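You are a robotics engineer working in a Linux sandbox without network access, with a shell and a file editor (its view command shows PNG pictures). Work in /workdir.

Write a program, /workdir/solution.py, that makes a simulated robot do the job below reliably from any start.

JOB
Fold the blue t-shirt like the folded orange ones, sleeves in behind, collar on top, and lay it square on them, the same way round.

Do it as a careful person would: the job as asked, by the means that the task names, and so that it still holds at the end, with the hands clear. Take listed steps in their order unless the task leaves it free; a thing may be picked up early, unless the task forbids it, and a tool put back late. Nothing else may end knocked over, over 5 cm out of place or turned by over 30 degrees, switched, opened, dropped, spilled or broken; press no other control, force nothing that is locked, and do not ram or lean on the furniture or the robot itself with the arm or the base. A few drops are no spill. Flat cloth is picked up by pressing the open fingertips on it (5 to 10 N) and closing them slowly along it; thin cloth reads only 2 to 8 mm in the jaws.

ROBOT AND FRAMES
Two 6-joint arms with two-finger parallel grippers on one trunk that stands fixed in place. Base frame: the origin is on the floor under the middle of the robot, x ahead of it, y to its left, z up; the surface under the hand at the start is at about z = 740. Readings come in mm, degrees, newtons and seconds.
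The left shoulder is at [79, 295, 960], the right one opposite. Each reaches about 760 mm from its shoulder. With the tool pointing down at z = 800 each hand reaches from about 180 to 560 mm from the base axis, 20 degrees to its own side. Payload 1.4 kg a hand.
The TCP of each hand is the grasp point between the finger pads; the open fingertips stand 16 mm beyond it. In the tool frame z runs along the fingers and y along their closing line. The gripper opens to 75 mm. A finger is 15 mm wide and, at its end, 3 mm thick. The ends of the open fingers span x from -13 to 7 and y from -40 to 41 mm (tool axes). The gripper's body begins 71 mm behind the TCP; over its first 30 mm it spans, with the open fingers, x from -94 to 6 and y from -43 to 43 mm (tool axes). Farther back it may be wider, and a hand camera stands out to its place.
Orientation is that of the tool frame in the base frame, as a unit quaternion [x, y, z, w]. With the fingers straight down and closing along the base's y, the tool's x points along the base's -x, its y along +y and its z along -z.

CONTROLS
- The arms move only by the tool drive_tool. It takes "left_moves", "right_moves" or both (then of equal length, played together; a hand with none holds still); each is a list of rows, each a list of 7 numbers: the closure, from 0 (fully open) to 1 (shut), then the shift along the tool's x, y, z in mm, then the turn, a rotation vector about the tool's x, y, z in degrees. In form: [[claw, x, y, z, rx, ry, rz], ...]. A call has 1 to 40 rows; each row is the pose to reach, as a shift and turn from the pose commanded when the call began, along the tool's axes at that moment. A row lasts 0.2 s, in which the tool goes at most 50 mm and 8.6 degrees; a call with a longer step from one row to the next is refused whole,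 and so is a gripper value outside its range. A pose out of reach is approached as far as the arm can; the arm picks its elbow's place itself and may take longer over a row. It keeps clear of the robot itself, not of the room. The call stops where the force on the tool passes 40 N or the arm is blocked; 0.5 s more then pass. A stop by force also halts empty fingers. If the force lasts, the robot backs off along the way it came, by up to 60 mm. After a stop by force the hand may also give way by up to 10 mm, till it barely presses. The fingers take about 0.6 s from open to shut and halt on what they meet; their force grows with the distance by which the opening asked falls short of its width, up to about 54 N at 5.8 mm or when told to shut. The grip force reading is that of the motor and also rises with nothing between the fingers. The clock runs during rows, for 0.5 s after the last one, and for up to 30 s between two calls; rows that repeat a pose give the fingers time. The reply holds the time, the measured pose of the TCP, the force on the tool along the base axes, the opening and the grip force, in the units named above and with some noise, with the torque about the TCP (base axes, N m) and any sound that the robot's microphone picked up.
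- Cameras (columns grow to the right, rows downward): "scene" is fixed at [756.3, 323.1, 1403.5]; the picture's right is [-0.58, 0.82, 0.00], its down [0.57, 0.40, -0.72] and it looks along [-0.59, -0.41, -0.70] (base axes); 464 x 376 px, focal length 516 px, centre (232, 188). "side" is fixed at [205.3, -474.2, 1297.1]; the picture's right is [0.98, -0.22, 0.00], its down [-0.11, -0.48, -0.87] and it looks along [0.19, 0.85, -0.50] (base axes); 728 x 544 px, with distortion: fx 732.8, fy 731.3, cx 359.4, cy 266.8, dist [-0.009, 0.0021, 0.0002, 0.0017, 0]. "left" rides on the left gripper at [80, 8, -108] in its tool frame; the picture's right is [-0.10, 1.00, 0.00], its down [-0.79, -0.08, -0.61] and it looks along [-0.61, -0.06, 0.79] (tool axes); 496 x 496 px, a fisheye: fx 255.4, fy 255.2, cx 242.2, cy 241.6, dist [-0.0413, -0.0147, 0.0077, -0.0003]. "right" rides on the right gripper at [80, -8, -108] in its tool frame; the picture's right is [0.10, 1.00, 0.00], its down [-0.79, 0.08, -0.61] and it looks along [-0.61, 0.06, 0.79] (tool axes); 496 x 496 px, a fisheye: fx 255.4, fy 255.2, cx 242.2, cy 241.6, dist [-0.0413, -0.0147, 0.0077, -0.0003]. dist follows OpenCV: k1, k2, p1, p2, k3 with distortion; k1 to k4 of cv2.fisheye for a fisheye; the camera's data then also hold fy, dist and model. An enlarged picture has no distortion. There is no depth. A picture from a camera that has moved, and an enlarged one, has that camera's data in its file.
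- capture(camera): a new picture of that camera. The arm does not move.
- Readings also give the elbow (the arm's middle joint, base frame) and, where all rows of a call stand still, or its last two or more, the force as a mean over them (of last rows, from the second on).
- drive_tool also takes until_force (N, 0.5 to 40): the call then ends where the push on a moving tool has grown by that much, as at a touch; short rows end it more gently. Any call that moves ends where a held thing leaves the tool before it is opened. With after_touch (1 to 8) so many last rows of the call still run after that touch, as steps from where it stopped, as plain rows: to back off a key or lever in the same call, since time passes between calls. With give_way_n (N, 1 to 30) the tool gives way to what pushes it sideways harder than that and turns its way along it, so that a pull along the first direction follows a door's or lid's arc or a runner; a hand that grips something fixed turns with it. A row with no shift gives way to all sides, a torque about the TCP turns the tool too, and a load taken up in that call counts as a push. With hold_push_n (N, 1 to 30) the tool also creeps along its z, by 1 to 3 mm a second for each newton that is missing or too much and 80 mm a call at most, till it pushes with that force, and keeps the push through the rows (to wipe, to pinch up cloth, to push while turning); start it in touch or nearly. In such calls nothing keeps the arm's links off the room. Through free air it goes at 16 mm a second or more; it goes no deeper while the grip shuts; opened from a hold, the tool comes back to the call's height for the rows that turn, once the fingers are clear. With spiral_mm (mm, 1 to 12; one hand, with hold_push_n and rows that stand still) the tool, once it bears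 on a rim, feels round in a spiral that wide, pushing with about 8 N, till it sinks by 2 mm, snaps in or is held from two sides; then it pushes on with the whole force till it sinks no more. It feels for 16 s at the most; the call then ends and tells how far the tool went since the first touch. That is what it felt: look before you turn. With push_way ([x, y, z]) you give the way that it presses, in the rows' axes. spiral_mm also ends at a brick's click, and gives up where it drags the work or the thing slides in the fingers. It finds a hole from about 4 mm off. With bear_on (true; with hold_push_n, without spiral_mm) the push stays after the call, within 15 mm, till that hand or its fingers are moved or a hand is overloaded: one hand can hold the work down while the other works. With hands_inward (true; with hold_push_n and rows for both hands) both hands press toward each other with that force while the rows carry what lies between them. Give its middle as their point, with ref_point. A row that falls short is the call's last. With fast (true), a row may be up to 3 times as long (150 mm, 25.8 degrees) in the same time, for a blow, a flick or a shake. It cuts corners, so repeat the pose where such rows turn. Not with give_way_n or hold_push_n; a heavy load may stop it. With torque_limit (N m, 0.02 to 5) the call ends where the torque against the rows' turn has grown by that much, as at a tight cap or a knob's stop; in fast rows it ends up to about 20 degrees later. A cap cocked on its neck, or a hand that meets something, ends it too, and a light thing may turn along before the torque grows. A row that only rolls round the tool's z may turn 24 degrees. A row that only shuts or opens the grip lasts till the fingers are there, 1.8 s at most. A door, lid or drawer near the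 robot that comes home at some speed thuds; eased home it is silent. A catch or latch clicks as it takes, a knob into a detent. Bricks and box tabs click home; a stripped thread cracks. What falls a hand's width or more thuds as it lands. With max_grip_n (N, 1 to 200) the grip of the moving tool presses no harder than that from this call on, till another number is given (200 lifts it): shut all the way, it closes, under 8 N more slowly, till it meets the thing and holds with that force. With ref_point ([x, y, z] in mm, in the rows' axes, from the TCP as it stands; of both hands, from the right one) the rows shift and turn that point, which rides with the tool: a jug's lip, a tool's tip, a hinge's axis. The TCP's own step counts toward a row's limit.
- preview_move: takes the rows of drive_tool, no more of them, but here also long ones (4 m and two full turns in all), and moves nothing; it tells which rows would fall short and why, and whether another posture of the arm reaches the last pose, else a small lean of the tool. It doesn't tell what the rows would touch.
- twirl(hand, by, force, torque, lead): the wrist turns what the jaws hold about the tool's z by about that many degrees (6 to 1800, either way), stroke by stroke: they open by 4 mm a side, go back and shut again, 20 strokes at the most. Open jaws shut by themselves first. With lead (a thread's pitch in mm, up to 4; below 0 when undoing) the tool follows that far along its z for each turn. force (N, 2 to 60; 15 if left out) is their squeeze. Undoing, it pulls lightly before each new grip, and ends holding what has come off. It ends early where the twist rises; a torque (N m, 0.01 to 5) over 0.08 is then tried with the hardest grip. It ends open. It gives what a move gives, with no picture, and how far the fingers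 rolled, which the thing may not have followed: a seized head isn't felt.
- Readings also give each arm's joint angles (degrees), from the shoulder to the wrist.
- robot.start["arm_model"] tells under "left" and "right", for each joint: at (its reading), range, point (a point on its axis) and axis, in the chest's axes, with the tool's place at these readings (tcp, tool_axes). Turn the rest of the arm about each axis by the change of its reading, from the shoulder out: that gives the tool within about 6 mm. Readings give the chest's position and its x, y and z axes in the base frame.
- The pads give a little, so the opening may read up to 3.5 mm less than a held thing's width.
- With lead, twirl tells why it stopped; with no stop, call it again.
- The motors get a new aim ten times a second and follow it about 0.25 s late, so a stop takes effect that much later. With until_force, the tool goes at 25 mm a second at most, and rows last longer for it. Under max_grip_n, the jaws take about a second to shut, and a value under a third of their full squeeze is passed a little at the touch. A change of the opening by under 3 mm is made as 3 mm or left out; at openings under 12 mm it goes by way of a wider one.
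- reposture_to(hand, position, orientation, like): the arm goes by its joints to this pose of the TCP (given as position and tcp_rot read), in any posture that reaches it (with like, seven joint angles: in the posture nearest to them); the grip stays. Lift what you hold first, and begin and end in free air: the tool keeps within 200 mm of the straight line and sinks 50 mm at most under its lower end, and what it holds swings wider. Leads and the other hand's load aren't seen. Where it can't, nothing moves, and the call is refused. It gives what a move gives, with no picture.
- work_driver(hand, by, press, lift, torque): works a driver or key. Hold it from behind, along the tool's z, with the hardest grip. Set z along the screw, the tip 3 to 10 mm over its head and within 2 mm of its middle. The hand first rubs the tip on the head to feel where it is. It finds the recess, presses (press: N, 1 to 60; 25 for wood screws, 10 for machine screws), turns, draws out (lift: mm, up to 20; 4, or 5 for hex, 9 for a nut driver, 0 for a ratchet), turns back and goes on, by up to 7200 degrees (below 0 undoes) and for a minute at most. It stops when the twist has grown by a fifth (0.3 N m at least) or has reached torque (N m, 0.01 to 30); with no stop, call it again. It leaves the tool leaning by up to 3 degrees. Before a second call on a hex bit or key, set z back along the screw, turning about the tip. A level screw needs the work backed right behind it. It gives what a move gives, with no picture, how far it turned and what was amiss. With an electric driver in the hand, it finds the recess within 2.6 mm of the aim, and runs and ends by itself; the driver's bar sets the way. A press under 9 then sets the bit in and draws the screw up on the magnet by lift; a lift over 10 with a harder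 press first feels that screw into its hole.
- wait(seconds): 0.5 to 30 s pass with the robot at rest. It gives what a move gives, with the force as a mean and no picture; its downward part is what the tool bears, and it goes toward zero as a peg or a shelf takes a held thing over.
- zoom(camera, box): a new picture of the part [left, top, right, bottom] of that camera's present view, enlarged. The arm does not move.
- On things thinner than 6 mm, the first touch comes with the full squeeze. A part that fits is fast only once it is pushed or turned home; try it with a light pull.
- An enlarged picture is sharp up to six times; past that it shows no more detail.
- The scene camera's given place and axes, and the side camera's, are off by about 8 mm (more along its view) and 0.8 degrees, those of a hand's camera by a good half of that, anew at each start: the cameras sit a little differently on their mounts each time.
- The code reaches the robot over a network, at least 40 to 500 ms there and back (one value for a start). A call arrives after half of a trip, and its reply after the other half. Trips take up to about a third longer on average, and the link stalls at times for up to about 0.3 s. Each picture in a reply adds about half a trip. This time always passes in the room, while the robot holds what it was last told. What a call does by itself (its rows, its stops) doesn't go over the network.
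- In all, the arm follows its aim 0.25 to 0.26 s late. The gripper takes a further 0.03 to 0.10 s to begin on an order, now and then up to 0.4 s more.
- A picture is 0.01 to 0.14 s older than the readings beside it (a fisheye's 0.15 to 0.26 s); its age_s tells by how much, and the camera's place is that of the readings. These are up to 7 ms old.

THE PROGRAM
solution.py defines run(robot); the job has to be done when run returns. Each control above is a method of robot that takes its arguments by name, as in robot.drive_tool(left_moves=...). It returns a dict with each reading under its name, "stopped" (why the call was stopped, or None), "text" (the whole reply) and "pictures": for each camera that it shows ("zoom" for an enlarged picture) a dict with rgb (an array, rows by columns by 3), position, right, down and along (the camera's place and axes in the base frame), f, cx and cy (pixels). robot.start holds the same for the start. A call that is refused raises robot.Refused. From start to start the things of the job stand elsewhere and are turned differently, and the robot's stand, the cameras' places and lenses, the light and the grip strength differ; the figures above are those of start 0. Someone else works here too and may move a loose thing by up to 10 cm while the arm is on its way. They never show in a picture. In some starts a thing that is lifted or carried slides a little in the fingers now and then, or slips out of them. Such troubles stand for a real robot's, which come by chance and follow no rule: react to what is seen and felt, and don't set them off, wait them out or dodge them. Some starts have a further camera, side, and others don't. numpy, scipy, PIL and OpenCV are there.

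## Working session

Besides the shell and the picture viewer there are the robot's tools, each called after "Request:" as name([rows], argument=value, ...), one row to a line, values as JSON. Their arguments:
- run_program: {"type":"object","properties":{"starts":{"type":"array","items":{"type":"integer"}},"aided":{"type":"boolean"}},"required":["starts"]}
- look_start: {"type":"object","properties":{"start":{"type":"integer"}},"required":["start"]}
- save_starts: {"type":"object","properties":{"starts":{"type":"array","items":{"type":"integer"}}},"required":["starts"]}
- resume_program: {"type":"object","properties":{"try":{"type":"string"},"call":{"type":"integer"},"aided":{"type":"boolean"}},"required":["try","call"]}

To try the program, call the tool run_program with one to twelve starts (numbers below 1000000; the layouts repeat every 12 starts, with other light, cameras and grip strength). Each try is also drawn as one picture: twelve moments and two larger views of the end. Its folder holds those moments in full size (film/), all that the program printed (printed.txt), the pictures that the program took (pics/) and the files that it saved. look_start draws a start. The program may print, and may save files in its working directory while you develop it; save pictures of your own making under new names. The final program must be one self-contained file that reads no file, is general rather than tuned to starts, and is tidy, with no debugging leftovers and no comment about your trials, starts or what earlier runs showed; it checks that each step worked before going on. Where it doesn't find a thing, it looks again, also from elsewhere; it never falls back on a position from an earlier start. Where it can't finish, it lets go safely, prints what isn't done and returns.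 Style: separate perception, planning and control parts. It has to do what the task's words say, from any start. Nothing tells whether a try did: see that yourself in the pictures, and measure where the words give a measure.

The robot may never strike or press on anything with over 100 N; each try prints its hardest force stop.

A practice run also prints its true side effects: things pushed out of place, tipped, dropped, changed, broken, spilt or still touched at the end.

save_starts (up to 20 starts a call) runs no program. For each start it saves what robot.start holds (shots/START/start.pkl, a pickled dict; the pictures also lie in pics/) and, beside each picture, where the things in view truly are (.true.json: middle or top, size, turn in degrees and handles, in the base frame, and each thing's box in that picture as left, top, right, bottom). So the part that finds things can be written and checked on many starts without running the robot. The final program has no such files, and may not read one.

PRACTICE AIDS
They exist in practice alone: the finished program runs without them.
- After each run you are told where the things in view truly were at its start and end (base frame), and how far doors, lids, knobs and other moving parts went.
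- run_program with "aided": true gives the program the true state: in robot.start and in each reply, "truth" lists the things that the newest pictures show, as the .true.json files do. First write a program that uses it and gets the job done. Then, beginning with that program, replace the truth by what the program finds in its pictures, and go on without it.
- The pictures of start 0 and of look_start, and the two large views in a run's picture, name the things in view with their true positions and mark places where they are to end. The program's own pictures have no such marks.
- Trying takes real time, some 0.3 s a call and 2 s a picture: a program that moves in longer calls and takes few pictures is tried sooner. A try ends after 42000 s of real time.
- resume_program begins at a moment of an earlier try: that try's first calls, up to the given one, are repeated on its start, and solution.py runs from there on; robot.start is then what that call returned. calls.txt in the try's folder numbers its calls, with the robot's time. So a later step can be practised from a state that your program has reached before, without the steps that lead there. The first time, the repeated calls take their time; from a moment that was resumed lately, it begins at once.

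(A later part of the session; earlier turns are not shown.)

```bash
cd /workdir; cat src/d_plan.py src/e_legs.py
```

```text
# ======================================================================================
# Planning: where the arms can be, and routes for both of them
# ======================================================================================

SHELF_LOW, SHELF_HIGH = np.array([-200.0, -437.0, 600.0]), np.array([163.0, 437.0, 862.0])
MAST, MAST_RADIUS, UPPER_ARM_RADIUS = np.array([-40.0, 0.0]), 27.0, 48.0
# Balls that wrap an arm: the link that carries each, its place from that link's end, and its radius.
BALLS = np.array([[1, 0, 0, 0, 51], [2, -200, 0, -8, 34], [2, -155, -10, -3, 32], [2, -101, -5, 4, 27],
                  [2, -51, -11, -1, 27], [2, 12, -10, -3, 42], [3, 2, 3, -7, 38], [3, 64, 5, -1, 42],
                  [4, -10, 42, -76, 20], [4, -10, -51, -68, 16], [4, -88, 35, -84, 12], [4, -88, -52, -78, 12],
                  [4, -40, 0, -121, 30], [4, 33, 0, -123, 12], [4, 83, 8, -130, 18],
                  [4, -2, 35, -15, 12], [4, -7, -34, -18, 14]], float)
ABOVE_FINGERS = slice(0, -2)
BERTH = BALLS[:, 4] + np.r_[18, 8, 8, 8, 8, np.zeros(len(BALLS) - 5)]  # elbow and forearm need more from the other arm
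CLOSE_GAP = 250.0  # hands nearer to each other than this have to slope apart
PINCH_FORCE = 7.0


class Unreachable(Failure):
    """The arms cannot go where a plan wants them."""


def arm_balls(hand, q):
    points, axes = arm_chain(hand, q)
    links, places = BALLS[:, 0].astype(int), BALLS[:, 1:4] * [1, SIDE[hand], 1]
    return points[..., links, :] + (axes[..., links, :, :] @ places[..., None])[..., 0]


def body_gap(hand, balls):
    """How far an arm keeps from the shelf that carries it, from the mast and from its own upper arm."""
    shelf = norm(np.maximum(np.maximum(SHELF_LOW - balls, balls - SHELF_HIGH), 0))
    gaps = np.minimum(shelf, norm(balls[..., :2] - MAST) - MAST_RADIUS)
    out, way = balls - shoulder(hand), balls[..., :1, :] - shoulder(hand)
    share = np.clip((out * way).sum(-1) / (way * way).sum(-1), -0.4, 1)
    own = np.where(BALLS[:, 0] > 2, norm(out - share[..., None] * way) - UPPER_ARM_RADIUS, np.inf)
    return (np.minimum(gaps, own) - BALLS[:, 4]).min(-1)


def arms_gap(left, right):
    squares = ((left ** 2).sum(-1)[..., :, None] + (right ** 2).sum(-1)[..., None, :]
               - 2 * left @ np.swapaxes(right, -1, -2))
    return (np.sqrt(np.maximum(squares, 0)) - BERTH[:, None] - BERTH).min((-1, -2))


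def lean_share(height):
    """How much of a slope may go into leaning: none for a pinch, little near the table."""
    return np.clip(height / 120, 0.3, 1.0) if height else 0.0


def sloping(hand, points, yaws, slopes, share):
    """Poses whose fingers slope away from the shoulder."""
    off = np.radians(outward(hand, points) - yaws)
    tilts = slopes * (np.cos(off) if share else 1.0)
    return np.stack(np.broadcast_arrays(*np.moveaxis(points, -1, 0), yaws, tilts, share * slopes * np.sin(off)), -1)


@dataclass
class Stance:
    """Poses of a hand at one place, with what each costs and the balls round the arm as it touches and as it presses."""
    poses: np.ndarray
    costs: np.ndarray
    balls: np.ndarray


class Space:
    """Tells how much room the arms have: in their joints, from the robot, the table and the pile."""

    def __init__(self, calibration, pile=None):
        self.calibration, self.pile = calibration, pile

    def room(self, hand, poses, push=0.0):
        """Margins of one arm, scaled so that 0 is just enough and 5 is ample, and the balls round it."""
        joints = joints_for(hand, poses)
        readings = joints - self.calibration.errors[hand][:6]
        if push:
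            joints = readings = readings + yielding(hand, joints, push)
        balls = arm_balls(hand, (joints + readings) / 2)
        below = balls[..., 2] - TABLE_Z + 8 * push
        if self.pile:
            below = np.minimum(below, np.maximum(below - PILE_HEIGHT, self.pile.outside(balls)))
        gaps = [(body_gap(hand, arm_balls(hand, readings)) - 4) / 2,
                ((below - BALLS[:, 4])[..., ABOVE_FINGERS].min(-1) - 4) / 2]
        return np.concatenate([joint_margins(readings) - 2, np.stack(gaps, -1)], -1), balls

    def margins(self, poses):
        """All margins for poses of both hands, which stand side by side in the last axis but one."""
        (left, left_balls), (right, right_balls) = (self.room(hand, poses[..., i, :]) for i, hand in enumerate(HANDS))
        return np.concatenate([left, right, (arms_gap(left_balls, right_balls)[..., None] - 6) / 4], -1)

    def ground(self, place):
        return PILE_HEIGHT if self.pile and self.pile.outside(place) < 5 else 0.0

    def settle(self, hand, place, height, yaw):
        """The pose at this place and yaw that slopes just enough to leave the arm room."""
        slopes = np.arange(0.0, 86.0, 5.0)
        poses = sloping(hand, at_height(place, height), natural_yaw(hand, place, yaw), slopes, lean_share(height))
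        return poses[np.argmax(np.minimum(self.room(hand, poses)[0].min(-1), 9) - slopes / 30)]

    def settle_both(self, places, height, yaws):
        """Likewise for two hands that are so near that they could meet."""
        tilts, leans = (a.ravel() for a in np.meshgrid(np.arange(-30.0, 81, 10), lean_share(height) * np.arange(-60.0, 61, 12)))
        stances = []
        for hand, place, yaw in zip(HANDS, places, yaws):
            poses = np.stack(np.broadcast_arrays(*at_height(place, height), yaw, tilts, leans), -1)
            margins, balls = self.room(hand, poses)
            costs = (tilts ** 2 + leans ** 2) / 60 ** 2 + (np.maximum(8 - margins.min(-1), 0) / 4) ** 2
            best = np.argsort(costs)[:50]
            stances.append(Stance(poses[best], costs[best], balls[best]))
        left, right = stances
        costs = left.costs[:, None] + right.costs + (np.maximum(36 - arms_gap(left.balls[:, None], right.balls), 0) / 14) ** 2
        i, j = np.unravel_index(costs.argmin(), costs.shape)
        return {"left": left.poses[i], "right": right.poses[j]}

    def stance(self, hand, place, closing, play, wish=None, slide=(0.0, 0.0)):
        """The ways to pinch at `place`, closing within `play` of `closing`; a yaw near `wish` costs less."""
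        senses, turns, tilts = (a.ravel() for a in np.meshgrid([-90, 90], np.linspace(-play, play, 2 * (play // 10) + 1),
                                                               np.arange(0, 46, 5.0)))
        ground = self.ground(place)
        poses = sloping(hand, at_height(place, ground), natural_yaw(hand, place, closing + senses + turns), 0, 0)
        poses[:, TILT] = tilts
        (free, balls), (pressed, pressed_balls) = self.room(hand, poses), self.room(hand, poses, PINCH_FORCE)
        least = np.minimum(free, pressed).min(-1)
        if any(slide):
            least = np.minimum(least, self.room(hand, poses - np.r_[slide, 0, 0, 0, 0])[0].min(-1))
        if self.pile and not ground:
            least = np.minimum(least, (self.pile.outside(balls[:, -2:]).min(-1) - 14) / 2)
        costs = tilts / 45 + (turns / (play + 10)) ** 2 + np.maximum(6 - least, 0) / 4
        if wish is not None:
            costs += np.maximum(abs(wrap(poses[:, YAW] - wish)) - play, 0) / 40
        good = np.nonzero(least > 1.5)[0]
        good = good[np.argsort(costs[good])[:30]]
        return Stance(poses[good], costs[good], np.stack([balls[good], pressed_balls[good]], 1))

    def together(self, places, closings, play, wishes=(None, None), slide=(0.0, 0.0)):
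        """The cost and the poses of the best way for both hands to pinch at once; no poses if there is none."""
        left, right = (self.stance(*asked, play, wish, slide) for *asked, wish in zip(HANDS, places, closings, wishes))
        gaps = arms_gap(left.balls[:, None, :, None], right.balls[:, None]).min((-1, -2))
        costs = np.where(gaps > 7, left.costs[:, None] + right.costs + np.maximum(25 - gaps, 0) / 12, np.inf)
        if not np.isfinite(costs).any():
            return np.inf, None
        i, j = np.unravel_index(costs.argmin(), costs.shape)
        return costs[i, j], {"left": left.poses[i], "right": right.poses[j]}


@functools.lru_cache(None)
class Reach:
    """A table of the room that each arm has at one height, by place and yaw."""

    GRID, STEP = Grid((-210, -1020), (840, 1050), 30.0), 15.0

    def __init__(self, calibration, height):
        space, self.tables = Space(calibration), {}
        slopes = (0.0, 15.0, 30.0, 45.0) if height < 100 else (40.0, 60.0, 80.0)
        yaws = np.arange(0.0, 360.0 + self.STEP, self.STEP)
        for hand in HANDS:
            near = abs(norm(self.GRID.points - shoulder(hand)[:2]) - 460) < 330
            points = at_height(self.GRID.points[near], height)[:, None]
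            self.tables[hand] = table = np.full((*self.GRID.shape, len(yaws)), -30.0)
            for slope in slopes:
                poses = sloping(hand, points, yaws, slope, lean_share(height))
                table[near] = np.maximum(table[near], space.room(hand, poses, 0.0 if height else PINCH_FORCE)[0].min(-1))

    def cost(self, hand, places, *yaws):
        """Nothing where the arm has ample room at one of these yaws, and much where it has none."""
        cells = np.moveaxis(self.GRID.to_cells(np.atleast_2d(places)), -1, 0)[::-1]
        margin = np.max([ndimage.map_coordinates(self.tables[hand], np.broadcast_arrays(*cells, yaw % 360 / self.STEP),
                                                 order=1, mode="nearest") for yaw in yaws], 0)
        return np.maximum(6 - margin, 0) / 5 + 1.5 * np.clip(2.5 - margin, 0, 12)


ROW_SECONDS = 0.2
TURN_SPEED, LADEN_TURN_SPEED = 100.0, 60.0  # degrees per second; the soft wrists trail in quick turns


def lifted(pose, by):
    return pose + [0, 0, by, 0, 0, 0]


def placed(pose, place, height):
    return np.r_[at_height(place, height), pose[3:]]


@dataclass
class Row:
    """Both hands' poses, openings and downward pushes at the end of one row of the drive."""
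    poses: np.ndarray
    widths: np.ndarray
    pushes: np.ndarray


class Route:
    """A path of both hands, put together leg by leg; `rows` bends it to where the arms can be."""

    def __init__(self, space, start):
        self.space = space
        self.wish, self.slack, self.legs = [start.poses], [np.zeros((2, 6))], []
        self.widths, self.pushes = start.widths.copy(), np.zeros(2)

    def end(self, hand):
        return self.wish[-1][HANDS.index(hand)]

    def jaws(self, hands, width, push=0.0):
        """The opening and the push for the legs that follow."""
        for hand in hands:
            self.widths[HANDS.index(hand)], self.pushes[HANDS.index(hand)] = width, push

    def move(self, goals, speed=300.0, exact=False):
        """Straight to `goals`, in one row at least; the turn of the tools may give unless `exact`."""
        start = self.wish[-1]
        goal = np.array([goals.get(hand, self.end(hand)) for hand in HANDS])
        count = int(max(norm(goal[:, :3] - start[:, :3]).max() / 40, abs(goal - start)[:, 3:].max() / 12)) + 1
        for poses in np.linspace(start, goal, count + 1)[1:]:
            self.wish.append(poses)
            self.slack.append(np.array([self._slack(pose, width, push > 0 or (exact and hand in goals))
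                                        for hand, pose, width, push in zip(HANDS, poses, self.widths, self.pushes)]))
        self.legs.append((len(self.wish) - 1 - count, len(self.wish), speed, self.widths.copy(), self.pushes.copy()))

    def shift(self, hands, by, speed=300.0, exact=False):
        self.move({hand: self.end(hand) + np.r_[by, 0, 0, 0] for hand in hands}, speed, exact)

    def pause(self, rows):
        for _ in range(rows):
            self.legs.append((len(self.wish) - 1, len(self.wish), 1.0, self.widths.copy(), self.pushes.copy()))

    @staticmethod
    def _slack(pose, width, exact):
        """How far a pose may stray: a hand that holds cloth keeps its place, a low one its level."""
        if exact:
            return np.zeros(6)
        aloft = np.clip((pose[2] - TABLE_Z - 20) / 120, 0, 1)
        shift = 30.0 * max(aloft - 0.6, 0) / 0.4 if width > 0 else 0.0
        return np.array([shift, shift, shift / 2, 6 + 9 * aloft, 8 + 14 * aloft, 0.5 + 20 * aloft])

    def _bend(self):
        """The poses nearest to the wished ones that leave the arms room, changing smoothly."""
        wish, slack = np.array(self.wish), np.array(self.slack)
        count = len(wish)
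        steps = sparse.kron(sparse.diags([1.0, -1.0], [0, 1], (count - 1, count)), sparse.eye(12))
        steps = steps @ sparse.diags((slack / [8, 8, 8, 5, 5, 5]).ravel())
        keep = sparse.eye(12 * count) + steps.T @ steps
        probes = np.r_[np.zeros((1, 12)), 0.01 * np.eye(12)].reshape(13, 1, 2, 6)
        x, best = np.zeros_like(wish), (-np.inf, wish)
        for attempt in range(24):
            margins = self.space.margins(wish + slack * (x + probes))
            least = margins[0][slack.any((1, 2))].min(initial=9.0)
            best = max(best, (least, wish + slack * x), key=lambda found: found[0])
            if least > 3.5 or (attempt > 9 and best[0] > 1.5):
                break
            wants = 1.5 * np.logaddexp(0, 5 - margins)
            slopes = np.moveaxis(wants[1:] - wants[0], 0, -1) / 0.01
            blocks = np.swapaxes(slopes, 1, 2) @ slopes
            curvature = keep + sparse.bsr_matrix((blocks, np.arange(count), np.arange(count + 1)))
            step = spsolve(curvature.tocsc(), keep @ x.ravel() + (slopes * wants[0][..., None]).sum(1).ravel())
            x -= np.clip(step.reshape(x.shape), -0.8, 0.8) * (1.0 if attempt < 6 else 0.5)
        return best

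    def possible(self):
        return self._bend()[0] > 0.5

    def rows(self):
        least, poses = self._bend()
        if least < 0:
            raise Unreachable("the arms have no room for this move")
        rows = []
        for first, end, speed, widths, pushes in self.legs:
            leg = poses[first:end]
            steps = np.diff(leg, axis=0)
            turn_speed = TURN_SPEED if widths.any() or norm(leg[0, 0, :3] - leg[0, 1, :3]) > CLOSE_GAP else LADEN_TURN_SPEED
            seconds = np.maximum(norm(steps[..., :3]) / speed, norm(steps[..., 3:]) / turn_speed).max(-1, initial=1e-6)
            clock = np.r_[0.0, np.cumsum(seconds)]
            for moment in np.linspace(0, clock[-1], int(clock[-1] / ROW_SECONDS) + 2)[1:]:
                pose = [np.interp(moment, clock, track) for track in leg.reshape(-1, 12).T]
                rows.append(Row(np.reshape(pose, (2, 6)), widths, pushes))
        return rows


# ======================================================================================
# Planning: the legs of looking, pinching, carrying and letting go
# ======================================================================================

QUICK, BRISK, GENTLE, CREEP = 470.0, 235.0, 120.0, 47.0  # mm per second
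WIDE, NARROW = 75.0, 55.0  # openings for pinching a corner and a fold
GRIP = NARROW / 2  # cloth that a pinch takes up on either side
FOLDED_LENGTH = 241.0
HALF_HANG = FOLDED_LENGTH - GRIP
SWEEP = [(25, -15, 80, 85, 90, 0), (5, -10, 85, 80, 70, 35), (10, 30, 60, 72, 90, -35), (-10, 15, 95, 55, 110, 0),
         (-60, -14, 85, 85, 90, -15), (35, 5, 85, 78, 100, 20)]  # joint angles from which to see the whole table


def survey_pose(hand, target):
    """High up and tipped so that the hand's camera has a clear view of the table toward `target`."""
    turn = min(-SIDE[hand] * outward(hand, target), 34.0)
    return pose_at(hand, np.array([turn, -16.0, 85.0, 85.0, 90.0, 0.0]))


def parked(hand):
    """Out of the other arm's way."""
    return survey_pose(hand, shoulder(hand)[:2] + heading(15 * SIDE[hand]))


def overlook_pose(space, hand, target):
    """The pose from which the hand's camera sees all round `target` clear of the fingers, and most steeply."""
    way = outward(hand, target)
    radii, heights, tilts = (a.ravel() for a in np.meshgrid(np.arange(150, 620, 25), np.arange(180, 470, 40),
                                                            np.arange(0, 61, 10)))
    poses = sloping(hand, at_height(shoulder(hand)[:2] + radii[:, None] * heading(way), heights), way, tilts, 0)
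    (seat, lens), axes = space.calibration.mounts[hand], axes_of(poses)
    lenses = (poses[:, :3] + axes @ seat)[:, None]
    rays = at_height(Rectangle(target, way, 350, 350).corners(), PILE_HEIGHT) - lenses
    seen = rays @ axes @ lens
    down = np.degrees(np.arctan2(seen[..., 1], seen[..., 2]))
    at_shelf = lenses + rays * (SHELF_HIGH[2] - lenses[..., 2:]) / rays[..., 2:]
    behind_shelf = np.minimum(SHELF_HIGH - at_shelf, at_shelf - SHELF_LOW)[..., :2].min(-1)
    costs = (np.maximum(abs(down + 28) - 20, 0).max(1) + 10 * unit(rays.mean(1))[:, 2]
             + np.maximum(behind_shelf, 0).max(1) / 4 + np.maximum(6 - space.room(hand, poses)[0].min(-1), 0) ** 2)
    return poses[costs.argmin()]


@dataclass
class Span:
    """The line between the hands, or many such: its middle, the way it faces, its length and the hands' yaws on it."""
    middle: np.ndarray
    angle: float
    gap: float
    yaws: tuple = (0.0, 0.0)
    limit: float = 105.0  # how far a hand's yaw follows the line, from the way its arm points
    floor: float = 0.0  # the height of what lies under it

    @classmethod
    def between(cls, left, right):
        return cls((left + right) / 2, bearing(left - right) - 90, norm(left - right))

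    @classmethod
    def held_by(cls, poses):
        span = cls.between(*(poses[hand][:2] for hand in HANDS))
        return replace(span, yaws=tuple(poses[hand][YAW] - span.angle for hand in HANDS))

    def place(self, hand, ahead=0.0):
        out = heading(self.angle)
        return self.middle + ahead * out + SIDE[hand] * self.gap / 2 * left_of(out)

    def moved(self, ahead=0.0, wider=0.0):
        return replace(self, middle=self.middle + ahead * heading(self.angle), gap=self.gap + wider)

    def pick(self, index):
        return replace(self, middle=self.middle[index], angle=self.angle[index])

    def poses(self, space, height):
        places = [self.place(hand) for hand in HANDS]
        yaws = [natural_yaw(hand, place, self.angle + yaw, self.limit) for hand, place, yaw in zip(HANDS, places, self.yaws)]
        if self.gap < CLOSE_GAP:
            return space.settle_both(places, self.floor + height, yaws)
        return {hand: space.settle(hand, place, self.floor + height, yaw) for hand, place, yaw in zip(HANDS, places, yaws)}


def withdrawn(hand, pose, rise):
    """Higher by `rise`, and nearer to the shoulder if the arm is stretched."""
    out = pose[:2] - shoulder(hand)[:2]
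    return pose + np.r_[-unit(out) * np.clip(norm(out) - 480, 0, rise), rise, 0, 0, 0]


def add_touch(route, poses, width, hover=100.0):
    """Down onto the cloth with open jaws, and press."""
    route.jaws(poses, width)
    route.move({hand: lifted(pose, hover) for hand, pose in poses.items()}, QUICK)
    route.move({hand: lifted(pose, 30) for hand, pose in poses.items()}, BRISK)
    route.move(poses, CREEP, exact=True)
    for share in (0.5, 1.0):
        route.jaws(poses, width, share * PINCH_FORCE)
        route.pause(1)


def add_pinch(route, poses, width, slide=(0.0, 0.0)):
    """Press and shut, sliding by `slide` to end at the poses. A hand that reaches over the other comes down first."""
    slide = np.r_[slide, 0, 0, 0, 0]
    starts = {hand: pose - slide for hand, pose in poses.items()}
    if len(poses) > 1 and arms_gap(*(route.space.room(hand, starts[hand])[1] for hand in HANDS)) < 45:
        near, far = sorted(HANDS, key=lambda hand: poses[hand][0])
        aside = starts[near] + [-10, 120 * SIDE[near], 0, 0, 0, 0]
        route.jaws(HANDS, width)
        route.move({near: lifted(aside, 130), far: lifted(starts[far], 150)}, QUICK)
        route.move({near: lifted(aside, 60), far: lifted(starts[far], 100)}, BRISK)
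        add_touch(route, {far: starts[far]}, width)
        add_touch(route, {near: starts[near]}, width, 45.0)
    else:
        add_touch(route, starts, width)
    for step in range(5):
        route.jaws(poses, width * (1 - step / 4), PINCH_FORCE + 0.5 * (step % 2))
        route.move({hand: pose + slide * min(step + 1, 4) / 4 for hand, pose in starts.items()}, exact=True)
    route.pause(1)
    route.jaws(poses, 0.0)


def add_carry(route, span, height, speed, rise=80.0):
    """Lift what both hands have pinched by `rise`, and bring it to `span`, turning it on the way."""
    route.shift(HANDS, [0, 0, 60], BRISK)
    start = Span.held_by({hand: route.end(hand) for hand in HANDS})
    end = Span.held_by(span.poses(route.space, height))
    turn = wrap(end.angle - start.angle)
    rolls = np.add(end.yaws, end.angle) - np.add(start.yaws, start.angle) - turn
    for share in np.linspace(0, 1, 5):
        now = Span(start.middle + share * (span.middle - start.middle), start.angle + share * turn,
                   start.gap + min(0.5 + 2 * share, 1) * (span.gap - start.gap), start.yaws + share * rolls, 180.0)
        route.move(now.poses(route.space, rise + (height - rise) * min(1.5 * share, 1)), speed)


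def add_shakes(route, span, height, count=2):
    here = span.poses(route.space, height)
    for ahead in (55, -55) * count:
        route.move({hand: placed(here[hand], span.place(hand, ahead), height) for hand in HANDS}, 600.0)


def add_lay(route, span, travel, hang, rest):
    """Let the hanging cloth's end touch down `travel` ahead of `span`, draw it out from there and let go."""
    way = np.sign(travel)
    route.move(span.moved(travel).poses(route.space, hang + 40), 1.5 * BRISK)
    route.pause(2)
    for ahead, height, speed in ((travel, hang, 200), (travel - 80 * way, hang - 50, 200), (55 * way, 50, 215), (0, rest, GENTLE)):
        route.move(span.moved(ahead).poses(route.space, height), speed)
    add_release(route, HANDS, -way * heading(span.angle))


def add_tuck(route, span, way):
    """Raise the pinched fold toward the body, which lies `way` of it, till the wing hangs; then lay it on the wing."""
    for ahead, height, speed in ((23, 75, BRISK), (73, 140, BRISK), (148, 170, BRISK), (148, 170, 0), (148, 130, BRISK),
                                 (48, 48, 190), (-2, 10, GENTLE)):
        if speed:
            route.move(span.moved(way * ahead, 12).poses(route.space, height), speed)
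        else:
            route.pause(2)
    add_release(route, HANDS, -way * heading(span.angle))


def add_halving(route, lay):
    """Lift the strip by its middle and lay it down doubled."""
    add_carry(route, lay.span.moved(lay.travel, -6), HALF_HANG + 40, BRISK, HALF_HANG - 10)
    add_lay(route, lay.span, lay.travel, HALF_HANG, 15)


def add_stacking(route, held, lay, hang):
    """Lift the folded shirt by its collar end, and lay it on the pile, its fold first."""
    for ahead, height in ((-10, 55), (-50, 140), (-100, hang + PILE_HEIGHT + 25)):
        route.move(held.moved(ahead).poses(route.space, height), BRISK)
    add_lay(route, lay.span, lay.travel, hang, 20)


def backed(pose):
    """The pose of a shoving hand before it meets the pile."""
    return pose + np.concatenate([32 * heading(pose[..., YAW]), 0 * pose[..., 2:]], -1)


def add_probe(route, hand, pose, width):
    """One hand comes down beside the pile and presses on the table."""
    route.jaws([hand], width)
    route.move({hand: route.space.settle(hand, pose[:2], 130, pose[YAW]), OTHER[hand]: parked(OTHER[hand])}, QUICK)
    add_touch(route, {hand: pose}, width, 45.0)


def add_shove(route, hand, poses):
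    """The fingers skim the table, push the pile's lowest shirt through the poses and draw back."""
    route.move({hand: backed(poses[0])}, CREEP, exact=True)
    for pose in poses:
        route.move({hand: pose}, GENTLE, exact=True)
    route.pause(2)
    last = backed(poses[-1])
    route.move({hand: lifted(last, 10)}, GENTLE, exact=True)
    route.move({hand: route.space.settle(hand, last[:2], 130, last[YAW])}, BRISK)


def add_tow(route, hand, stops):
    """Draw the pinched edge through `stops`, each a place, a height and the way in which the edge then leads."""
    yaw = route.end(hand)[YAW] - stops[0][2]
    for place, height, way in stops[1:]:
        route.move({hand: route.space.settle(hand, place, height, natural_yaw(hand, place, yaw + way, 105))}, 140.0)
    add_release(route, [hand], heading(stops[-1][2]))


def add_release(route, hands, away, width=40.0, sweep=35.0):
    """Open so that the inner finger stays put, and stroke the held edge down with it."""
    for opening, slide in ((0.0, width / 4), (width / 2, width / 4), (width, 0.0)):
        route.jaws(hands, opening)
        route.shift(hands, np.r_[slide * away, 0])
    route.shift(hands, np.r_[sweep * away, 0], 2 * CREEP)
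    route.shift(hands, [0, 0, 30], BRISK)
    route.move({hand: withdrawn(hand, route.end(hand), 60) for hand in hands}, 1.5 * BRISK)


def add_lowering(route, hand, lay):
    """One hand, alone with the hanging shirt, draws it down onto the table."""
    route.jaws([OTHER[hand]], OPENING)
    route.move({OTHER[hand]: parked(OTHER[hand])}, QUICK)
    span = replace(lay.span, gap=150.0)
    for share, height, speed in ((0.6, 480, BRISK), (0.8, 420, BRISK), (0.2, 60, BRISK), (0.1, 25, GENTLE)):
        place = span.place(hand, share * lay.travel)
        route.move({hand: route.space.settle(hand, place, height, natural_yaw(hand, place, route.end(hand)[YAW], 45))}, speed)
    route.jaws([hand], OPENING)
    route.pause(2)
```

```bash
cd /workdir; cat src/f_steps.py
```

```text
# ======================================================================================
# Planning: where to take hold of the shirt, and where to lay it
# ======================================================================================

# Distances of the two long folds from the shirt's middle. They close in toward the hem, which ends
# underneath and widens a little while it hangs.
HEM_FOLD, TOP_FOLD, SEAM = 102.0, 106.0, 152.0
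INSET, SIDE_INSET, COLLAR_INSET = 20.0, 32.0, 45.0
FINGER_FACE, SHOVE_LAG = 7.0, 12.0  # from the fingertips' middle to their flat side; how far they trail when pushing
STACKING_COST = 1.5  # at most, for the pile to count as within reach of both hands
FRICTION_RADII = np.array([75.0, 115.0])  # between which the pile's friction on the table acts


@dataclass
class Hold:
    """Two spots by which to hang the shirt. In a lengthwise hold the first is on the hem."""
    kind: str
    cost: float
    spots: np.ndarray
    closings: tuple
    hang: float = 440.0
    body: np.ndarray = None  # in a lengthwise hold, the way from the held line to the shirt's middle
    slack: bool = True  # whether there may be cloth to pull out between the spots

    @property
    def lengthwise(self):
        return self.body is not None

    @property
    def width(self):
        return NARROW if self.lengthwise else WIDE


def lengthwise_holds(lie):
    """Along a fold line or a side seam: hung from these, the rest of the shirt falls straight."""
    for side, (hem, top) in itertools.product((1, -1), itertools.product((HEM_FOLD, SEAM), (TOP_FOLD, SEAM))):
        ends, misses = lie.line(side * hem, side * top)
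        way, on_fold = unit(ends[1] - ends[0]), SEAM not in (hem, top)
        if norm(ends[1] - ends[0]) > 280:
            cost = (0.0 if on_fold else 1.5) + np.maximum(misses - 8, 0).sum() / 18 + 3.5 * (1 - lie.wing(side))
            yield Hold("fold" if on_fold else "seam", cost, ends + np.outer([INSET, -INSET], way), (bearing(way) + 90,) * 2,
                       SLEEVE_TIP[0] + (hem + 3 * top) / 4 - 22, -side * lie.spread.across, misses.max() > 15 or not on_fold)


def corner_holds(lie):
    """By two of the shirt's own corners, which lets fall what is turned in at the other end."""
    hem, tip, shoulder_ = (HEM_CORNER, 135.0), (SLEEVE_TIP, 197.0), (SHOULDER, 240.0)
    collar_in, hem_in = lie.miss((0.0, 440.0)) > 15, lie.miss((0.0, 15.0)) > 15
    pairs = [("side", 4.2, 430, (hem, side), (tip, side)) for side in (1, -1)]
    pairs += [("hem", 4.0 if collar_in else 7.0, 450, (hem, 1), (hem, -1)),
              ("shoulders", 3.5 if hem_in else 4.5, 410, (shoulder_, 1), (shoulder_, -1)),
              ("sleeves", 5.5, 370, (tip, 1), (tip, -1))]
    for kind, cost, hang, *ends in pairs:
        tips = np.array([np.multiply(point, [side, 1]) for (point, _), side in ends])
        inward = np.array([heading(way) * [side, 1] for (_, way), side in ends])
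        spots = lie.spread.on_table(tips + 28 * inward)
        if lie.survey.shape.outside(spots).max() < -4:
            yield Hold(kind, cost + np.maximum(lie.miss(tips) - 10, 0).sum() / 15, spots,
                       tuple(bearing(spots - lie.spread.on_table(tips)) + 90), hang)


def outline_holds(survey, laid):
    """By two corners of the outline. What hung lowest, or juts out sharply, is likely a corner of the shirt."""
    corners = survey.corners()
    tips = np.array([corner.tip for corner in corners])
    worth = np.clip((np.array([corner.sharpness for corner in corners]) - 50) / 90, 0, 1)
    depth = abs((tips - laid.middle) @ heading(laid.angle)) if laid else np.zeros(len(tips))
    worth = np.maximum(worth, 1.3 * (depth / max(depth.max(), 120)) ** 4)
    for i, j in itertools.combinations(range(len(corners)), 2):
        apart, same_line = norm(tips[i] - tips[j]), laid is not None and max(depth[i], depth[j]) < 90
        if apart > 130:
            yield Hold("outline", 9.0 - worth[i] - worth[j] - min(apart, 420) / 200 + 2.0 * same_line,
                       np.array([corners[k].tip + 28 * corners[k].inward for k in (i, j)]),
                       tuple(bearing(corners[k].inward) + 90 for k in (i, j)))


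def second_fold(lie):
    """The spots and the way to the body for the second long fold, if the first is made and the rest lies well."""
    if not (lie.known and lie.survey.face_up):
        return None
    side, heights = max((1, -1), key=lie.wing), np.linspace(40, 400, 10)
    edge = np.array([lie.survey.shape.stretch(lie.spread.on_table((0, v)), -side * lie.spread.across)[1] for v in heights])
    line = np.polyfit(heights, edge, 1)
    hem, top = np.polyval(line, [0, top_edge(TOP_FOLD)])
    ends, misses = lie.line(side * (2 * HEM_FOLD - hem), side * (2 * TOP_FOLD - top))
    flaws = [abs(edge - np.polyval(line, heights)).max() / 14, abs(hem - HEM_FOLD) / 28, abs(top - TOP_FOLD) / 18,
             lie.panel_flaw(-side * 75, side * 115) / 18, misses.max() / 22, (1 - lie.wing(side)) / 0.35]
    print('flaws', np.round(flaws, 2), round(hem), round(top))  # DEV
    if max(flaws) > 1:
        return None
    return ends + np.outer([INSET, -INSET], unit(ends[1] - ends[0])), -side * lie.spread.across


def shoulder_spots(survey, packet):
    """Where the left and the right hand pinch the folded shirt: through all layers, behind its shoulders."""
    across = left_of(packet.along)
    ends = [packet.point(0, side * (packet.width / 2 - SIDE_INSET)) for side in (1, -1)]
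    middle = packet.point(min(survey.shape.stretch(end, packet.along)[1] for end in ends) - COLLAR_INSET, 0)
    edges = survey.shape.stretch(middle, across) + [SIDE_INSET, -SIDE_INSET]
    return middle + edges[::-1, None] * across


def collar_pinch(space, spots, up):
    """The cost and the poses of pinching at these spots, the hands' fingers sloping toward each other."""
    return space.together(spots, [up] * 2, 20, [up - 90 * SIDE[hand] for hand in HANDS], -GRIP * heading(up))


def trailed(way, pull, distance, box):
    """Which way a garment's edge leads once it has been drawn so far in the direction `pull`."""
    arm = box.length / 2 - GRIP / 2
    pivot = arm + (box.length ** 2 + box.width ** 2) / (13 * arm)
    return pull + 2 * np.degrees(np.arctan(np.tan(np.radians(wrap(way - pull)) / 2) * np.exp(-distance / pivot)))


def leading_with(box, turn):
    """The box as it is moved: its length runs toward the edge that lies `turn` (quarter turns, in degrees) from its top."""
    sides = (box.width, box.length) if turn % 180 else (box.length, box.width)
    return Rectangle(box.centre, box.angle + turn, *sides)


def shoved(box, drift, bend, run):
    """Where a box gets to on an arc that sets off `drift` beside its length and curves by `bend` radians a mm."""
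    turn = np.degrees(bend * run)
    chord = run * np.sinc(turn / 360)
    return replace(box, centre=box.centre + chord[..., None] * heading(box.angle + drift + turn / 2), angle=box.angle + turn)


def push_offsets(box, drift, bend):
    """Between which places, left of its rear side's middle, a push has to act for the box to follow that arc."""
    return -np.multiply.outer(FRICTION_RADII ** 2, bend) - box.length / 2 * np.sin(np.radians(drift))


def misplacement(boxes, home):
    return (norm(boxes.centre - home.centre) / 13) ** 2 + (wrap(boxes.angle - home.angle) / 9) ** 2


def cheapest(costs, extra, limit=200):
    """The index at which the costs, with an `extra` cost that is dear to reckon, are least, and that total."""
    best = (int(np.argmin(costs)), np.inf)
    for index in np.argsort(costs)[:limit]:
        if costs[index] >= best[1]:
            break
        best = min(best, (index, costs[index] + extra(index)), key=lambda found: found[1])
    return best


@dataclass
class Lay:
    """Where the hands end when they lay the cloth, and how far ahead of that they begin."""
    span: Span
    travel: float
    cost: float


@dataclass
class Tow:
    """One hand's pinch on an edge, and the stops through which it draws it."""
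    hand: str
    pose: np.ndarray
    stops: list


@dataclass
class Shove:
    """One hand's opening and poses as it pushes the pile, where that ends, and where it is bound for."""
    hand: str
    width: float
    poses: np.ndarray
    end: Rectangle
    goal: Rectangle
    cost: float


class Planner:
    """Chooses poses and places so that each step is in reach and leaves the next one in reach."""

    def __init__(self, space):
        self.space, self.table = space, space.calibration.table
        self.bare = Space(space.calibration)
        self.reach = functools.partial(Reach, space.calibration)
        self._halving_cost = functools.lru_cache(None)(self._halving_cost)

    def home(self):
        """A good place to lay the shirt, however it is held."""
        return self.lay(Hold("any", 0.0, None, None), 400.0, 1)

    @staticmethod
    def _spans(gap, turns, step):
        angle, x, y = (a.ravel() for a in np.meshgrid(turns, np.arange(80.0, 720, step), np.arange(-640.0, 641, step)))
        return Span(np.c_[x, y], angle, gap)

    def _overhang(self, points, margin=10.0):
        return (np.maximum(self.table.outside(points) + margin, 0) / 50) ** 2

    def _crowding(self, boxes, pile=None, margin=25.0):
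        pile = pile or self.space.pile
        gap = np.minimum(pile.outside(boxes.corners()).min(0), boxes.outside(pile.corners()[:, None]).min(0))
        return (np.maximum(margin - np.minimum(gap, pile.outside(boxes.centre)), 0) / 16) ** 2

    def _lay_costs(self, spans, trail, hang, yaws):
        """For each span, the cost and the travel of laying there; `yaws` gives a hand's choice of yaws at a place."""
        def cost(height, ahead):
            return sum(self.reach(height).cost(hand, place, *yaws(hand, place))
                       for hand in HANDS for place in [spans.place(hand, trail * ahead)])

        travels = hang + np.array([25.0, 0, -25, -55, -90, -130])
        starts = np.array([cost(50 * round(hang / 50 + 0.4), travel) + (max(hang + 25 - travel, 0) / 55) ** 2 for travel in travels])
        cloth = Rectangle(spans.moved(trail * 0.37 * hang).middle, spans.angle, 0.84 * hang, spans.gap + 30)
        swept = Rectangle(spans.moved(trail * (hang / 2 - 35)).middle, spans.angle, hang + 70, spans.gap + 50)
        costs = cost(12, 0) + cost(12, -55) + starts.min(0) + self._overhang(cloth.corners()).sum(0) + self._crowding(swept)
        return costs, trail * travels[starts.argmin(0)]

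    def _pinch_costs(self, spans, *closings):
        return sum(self.reach(0).cost(hand, place, *(closing + turn for closing in closings for turn in (90, -90)))
                   + 4 * self._overhang(place, 25) for hand in HANDS for place in [spans.place(hand)])

    def lay(self, hold, gap, trail, collar=None):
        """Where to lay the held shirt; with `collar`, the hand at that end, this makes the first long fold."""
        spans = self._spans(gap, np.arange(-60.0, 61, 5), 20)
        if hold.lengthwise:
            costs, travels = self._lay_costs(spans, trail, hold.hang, lambda *_: (spans.angle + 90, spans.angle - 90))
            beyond = hold.hang - SLEEVE_TIP[0] + TOP_FOLD - (15 if collar else 0)
            costs += self._pinch_costs(spans.moved(trail * beyond, 425 - gap), spans.angle)
        else:
            costs, travels = self._lay_costs(spans, trail, hold.hang, lambda hand, place: [outward(hand, place)])
            costs += 0.3 * self._pinch_costs(spans.moved(trail * 300, 400 - gap), *(spans.angle + np.c_[[0, 45, 90, 135]]))
        if collar:
            middles, ups = spans.moved(trail * (TOP_FOLD - GRIP)).middle, spans.angle + 90 * SIDE[collar]
            index, cost = cheapest(costs, lambda i: min(self.halving_cost(middles[i], ups[i]), 4.0), 1500)
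        else:
            index, cost = costs.argmin(), costs.min()
        return Lay(spans.pick(index), travels[index], cost)

    def spreading(self, lie, holds, start):
        """The first of these holds that is in reach: it, the poses that pinch it, its lay, and the hand at the collar
        if this makes the first long fold."""
        for hold in holds:
            for cost, poses, lay, collar in sorted(self._ways_to_hold(hold, lie.survey.face_up), key=lambda way: way[0]):
                route = Route(self.space, start)
                add_pinch(route, poses, hold.width)
                add_carry(route, lay.span.moved(0.45 * lay.travel), hold.hang + 70, QUICK)
                add_lay(route, lay.span, lay.travel, hold.hang, 12)
                if route.possible():
                    return hold, poses, lay, collar
        raise Unreachable("no hold on the shirt is in reach")

    def _ways_to_hold(self, hold, face_up):
        play = 20 if hold.lengthwise else 60
        for order in ([0, 1], [1, 0]):
            spots, closings = hold.spots[order], np.array(hold.closings)[order]
            span = Span.between(*spots)
            if abs(wrap(span.angle)) > 125 or not self.space.together(spots, closings, play)[1]:
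                continue
            trail, collar = 1, None
            if hold.lengthwise:
                trail = np.sign(hold.body @ heading(span.angle)) * (1 if face_up else -1)
                collar = HANDS[order.index(1)] if hold.kind == "fold" and face_up else None
            lay = self.lay(hold, max(span.gap + 8, 400), trail, collar)
            turn = wrap(lay.span.angle - span.angle)
            wishes = [outward(hand, lay.span.place(hand, min(lay.travel / 2, 0))) for hand in HANDS]
            if hold.lengthwise:
                wishes = [wish + wrap(lay.span.angle + 90 - wish, 180) for wish in wishes]
            cost, poses = self.space.together(spots, closings, play, np.array(wishes) - turn)
            if poses:
                lay.span = replace(lay.span, gap=span.gap + 8, yaws=Span.held_by(poses).yaws, limit=105 if hold.lengthwise else 50)
                yield cost + lay.cost + abs(turn) / 90, poses, lay, collar

    def tucking(self, spots, body):
        """The poses that pinch the second long fold, and which way of their span the body lies."""
        ways = [self.space.together(spots[order] + GRIP * body, [bearing(body)] * 2, 20, slide=GRIP * body)
                for order in ([0, 1], [1, 0]) if abs(wrap(Span.between(*spots[order]).angle)) < 110]
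        _, poses = min(ways, key=lambda way: way[0])
        if not poses:
            raise Unreachable("the second long fold is out of reach")
        return poses, np.sign(body @ heading(Span.held_by(poses).angle))

    def halving_poses(self, span):
        places = [span.place(hand) for hand in HANDS]
        if self.table.outside(places).max() > -20:
            return np.inf, None
        return self.space.together(places, [span.angle] * 2, 20)

    def halving_cost(self, middle, up):
        """The cost of pinching across a strip at `middle`, with some room for it lying a little elsewhere."""
        return self._halving_cost(*np.round(middle / 20).astype(int).tolist(), int(round(wrap(up) / 5)))

    def _halving_cost(self, x, y, up):
        return self.halving_poses(Span(20.0 * np.array([x, y]), 5.0 * up, HEM_FOLD + TOP_FOLD - 2 * SIDE_INSET - 10))[0]

    def halving(self, span, width, start):
        """The poses that pinch across the strip at this span, and its lay; nothing if that is out of reach."""
        cost, poses = self.halving_poses(span)
        if cost > 6:
            return None
        lay = self.packet_lay(Span.held_by(poses), width)
        route = Route(self.space, start)
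        add_pinch(route, poses, NARROW)
        add_halving(route, lay)
        return (poses, lay) if route.possible() else None

    def packet_lay(self, held, width):
        """Where to lay the shirt that hangs by its middle, so that both hands can take it to the pile from there."""
        spans = replace(self._spans(held.gap - 4, np.arange(-100.0, 101, 5), 20), yaws=held.yaws)
        yaws = dict(zip(HANDS, held.yaws))
        costs, travels = self._lay_costs(spans, 1, HALF_HANG, lambda hand, place: [
            natural_yaw(hand, place, spans.angle + yaws[hand], spans.limit)])
        for hand in HANDS:
            off = wrap(spans.angle + yaws[hand] - outward(hand, spans.place(hand)))
            costs += (np.maximum(abs(off) - spans.limit, 0) / 25) ** 2
        packets = Rectangle(spans.moved(FOLDED_LENGTH / 2 - GRIP).middle, spans.angle, FOLDED_LENGTH, width)
        near = np.nonzero(costs < costs.min() + 8)[0]
        collars = replace(spans.pick(near).moved(HALF_HANG - 10 - COLLAR_INSET), gap=width - 2 * SIDE_INSET - 15)
        crowded = Space(self.space.calibration, replace(self.berth, length=self.berth.length + 40, width=self.berth.width + 40))
        costs = (costs[near] + np.minimum(self._inward_cost(collars, 0, 0, NARROW), 8)
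                 + (wrap(collars.angle - self.berth.angle) / 45) ** 2 + self._crowding(packets.pick(near), self.berth, 50))

        def tightness(index):
            poses, collar = spans.pick(near[index]).poses(self.space, 15), collars.pick(index)
            pickup, _ = collar_pinch(crowded, [collar.place(hand) for hand in HANDS], collar.angle)
            return max(8 - self.space.margins(np.array([poses[hand] for hand in HANDS])).min(), 0) ** 2 / 16 + min(pickup, 8)

        index, cost = cheapest(costs, tightness, 400)
        return Lay(spans.pick(near[index]), travels[near[index]], cost)

    def _hitch_cost(self, hand, hitch, way):
        return np.maximum(*(self.reach(0).cost(hand, hitch + out * heading(way), way + 90, way - 90) for out in (0, GRIP)))

    def _inward_cost(self, spans, height, *aheads):
        """The cost of both hands standing at the spans, and ahead of them, with their fingers sloping toward each other."""
        return sum(np.max([self.reach(height).cost(hand, spans.place(hand, ahead), spans.angle - 90 * SIDE[hand],
                                                   spans.angle - 70 * SIDE[hand]) for ahead in aheads], 0) for hand in HANDS)

    def stacking_cost(self, piles):
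        """The cost of laying the folded shirt on a pile that stands there."""
        spans = Span(piles.point(piles.length / 2 - 20 - COLLAR_INSET, 0), piles.angle, piles.width + 15 - 2 * SIDE_INSET)
        beyond = sum(np.maximum(norm(spans.place(hand) - shoulder(hand)[:2]) - 610, 0) for hand in HANDS)
        return np.minimum(self._inward_cost(spans, PILE_HEIGHT + 20, 0, NARROW) + self._inward_cost(spans, 250, -190), 5) + beyond / 25

    def berthing(self, pile, garment=None):
        """The push toward where both hands reach over the pile, even if it ends a little off."""
        def cost(piles):
            return sum(self.stacking_cost(replace(piles, centre=piles.point(8, 8 * side), angle=piles.angle + 5 * side))
                       for side in (1, -1)) / 2

        return self.shove(pile, cost, garment, reversible=True)

    def berth(self):
        """Where the pile will stand once both hands reach over it."""
        pile = self.space.pile
        with contextlib.suppress(Unreachable):
            for _ in range(3):
                if self.stacking_cost(pile) > STACKING_COST:
                    pile = self.berthing(pile).goal
        return pile

    def stacking(self, packet, spots):
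        """The poses that pinch the folded shirt behind its shoulders."""
        _, poses = collar_pinch(self.space, spots, packet.angle)
        if not poses:
            raise Unreachable("the folded shirt's collar is out of reach")
        return poses

    def pile_lay(self, packet, poses):
        """The lay that brings the shirt, pinched at these poses, square onto the pile; and how far it hangs."""
        pile, held = self.space.pile, Span.held_by(poses)
        along, across = packet.local(held.middle)
        span = replace(held, middle=pile.point(along, across), angle=held.angle + wrap(pile.angle - packet.angle), floor=PILE_HEIGHT)
        hang = packet.length / 2 + along + 5
        return Lay(span, -hang - 15, 0.0), hang

    def shove(self, pile, goal_cost, garment=None, reversible=False):
        """The push on one side of the pile that leaves it best placed, keeping clear of the garment's box."""
        drift, bend, run = (a.ravel() for a in np.meshgrid(np.arange(-20.0, 21, 4), np.linspace(-1 / 200, 1 / 200, 25),
                                                           np.arange(15.0, 601, 10)))
        shoves = []
        for turn in (90, -90, 0, 180):
            box = leading_with(pile, turn)
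            ends = shoved(box, drift, bend, run)
            gains = goal_cost(pile) - goal_cost(leading_with(ends, -turn))
            costs = np.where(gains > 0.3, run / 300 + (drift / 20) ** 2 + (bend * 300) ** 2 - gains, np.inf)
            for share in (0.0, 0.5, 1.0):
                boxes = shoved(box, drift, bend, share * run)
                places = boxes.point(-box.length / 2, push_offsets(box, drift, bend).mean(0)[:, None])
                costs += np.min([np.maximum(norm(places - shoulder(hand)[:2]) - 560, 0) / 15
                                 + np.maximum(abs(wrap(boxes.angle + 180 - outward(hand, places))) - 130, 0) / 2
                                 for hand in HANDS], 0)
                costs += share * (self._overhang(boxes.corners(), 15).sum(0) + (self._crowding(boxes, garment) if garment else 0))

            def effort(i):
                cost = self._shoving(box, drift[i], bend[i], run[i], garment).cost
                if reversible and cost < np.inf:
                    cost += min(self._shoving(leading_with(ends.pick(i), 180), drift[i], -bend[i], run[i] - 10).cost, 3.0)
                return cost

            i, cost = cheapest(costs, effort, 250)
            shove = self._shoving(box, drift[i], bend[i], run[i], garment)
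            shoves.append(replace(shove, end=leading_with(shove.end, -turn), goal=leading_with(shove.goal, -turn), cost=cost))
        best = min(shoves, key=lambda shove: shove.cost)
        if best.cost == np.inf:
            raise Unreachable("the pile cannot be pushed to where it is wanted")
        return best

    def _shoving(self, box, drift, bend, run, garment=None):
        """The best way to push the box along this arc: with both fingers, which steer it, or with a single leaning tip,
        which reaches farther but may only go a short way before the next look."""
        def poses_for(hand, distance):
            boxes = shoved(box, drift, bend, np.linspace(0, distance + SHOVE_LAG, int(distance / 46) + 2))
            places = boxes.point(-box.length / 2 - FINGER_FACE, offsets[..., None])
            yaws = natural_yaw(hand, places, boxes.angle + 180, np.where(leans > 0, 105, 180))
            poses = np.broadcast_arrays(*np.moveaxis(at_height(places, 0.0), -1, 0), yaws, tilts,
                                        leans * np.sign(outward(hand, places) - yaws)[:, :1])
            return np.stack(poses, -1), abs(wrap(yaws - boxes.angle - 180)).max(1)

        acts = push_offsets(box, drift, bend)
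        variants = [*itertools.product(range(-24, 25, 12), (-14, -8), [0]), *itertools.product([0], [-12], (10, 22, 35))]
        offsets, tilts, leans = (variants + np.array([acts.mean(), 0, 0])).T[..., None]
        costs = (np.where(leans > 0, 1.0 + leans / 35, ((acts - offsets) / 30) ** 4) + (tilts + 14) / 15).max(1)
        fits = (abs(offsets) < box.width / 2 - np.where(leans > 0, 25, 60))[:, 0]
        ways = []
        for hand in HANDS:
            poses, askew = poses_for(hand, run)
            least = self.bare.room(hand, np.concatenate([backed(poses[:, [0, -1]]), poses], 1))[0].min((1, 2))
            if garment:
                least = np.minimum(least, garment.outside(backed(poses[:, 0])) - 35)
            totals = np.where(fits & (least > 1.5) & (askew < 35), costs + np.maximum(6 - least, 0) / 4, np.inf)
            ways.append((totals.min(), hand, totals.argmin()))
        cost, hand, variant = min(ways)
        width, stroke = (0.0, run / np.ceil(run / 110)) if leans[variant] else (OPENING, run)
        return Shove(hand, width, poses_for(hand, stroke)[0][variant], shoved(box, drift, bend, stroke),
                     shoved(box, drift, bend, run), cost)

    def haul(self, garment, edges, next_cost):
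        """The straight tow along the table, by one of these edges, that leaves the garment best for the next step."""
        options = []
        for turn in edges:
            box = leading_with(garment, turn)
            arm = box.length / 2 - GRIP
            hitch = box.point(arm, 0)
            off, distance = (a.ravel() for a in np.meshgrid(np.arange(-90.0, 91, 7.5), np.arange(30.0, 451, 30)))
            costs = distance / 300 + (off / 60) ** 2
            for share in (0.5, 1.0):
                end = hitch + share * distance[:, None] * heading(box.angle + off)
                way = trailed(box.angle, box.angle + off, share * distance, box)
                moved = Rectangle(end - arm * heading(way), way, box.length, box.width)
                costs += self._crowding(moved) / 2 + self._overhang(moved.corners(), -40).sum(0) / 4
            for hand in HANDS:
                reach = (self._hitch_cost(hand, hitch[None], box.angle)
                         + self.reach(12).cost(hand, end + 55 * heading(way), *(way + np.array([[60], [90], [120], [-60], [-90], [-120]]))))
                index, cost = cheapest(costs + reach, lambda i: next_cost(leading_with(moved.pick(i), -turn)))
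                options.append((cost, hand, hitch, box.angle, off[index], distance[index], box))
        cost, hand, hitch, way, off, distance, box = min(options, key=lambda option: option[0])
        if cost == np.inf:
            raise Unreachable("the shirt cannot be drawn to where both hands reach it")
        return self._tow(hand, [(hitch + run * heading(way + off), 16.0, trailed(way, way + off, run, box))
                                for run in distance * np.array([0, 0.1, 0.4, 0.7, 1])])

    def _tow(self, hand, stops):
        (hitch, _, way), (end, _, last_way) = stops[0], stops[-1]
        wish = outward(hand, (hitch + end) / 2) - wrap(last_way - way) / 2
        stance = self.space.stance(hand, hitch, way, 20, wish + wrap(way + 90 - wish, 180), -GRIP * heading(way))
        if not len(stance.costs):
            raise Unreachable("the edge of the shirt is out of reach")
        return Tow(hand, stance.poses[0], stops)
```

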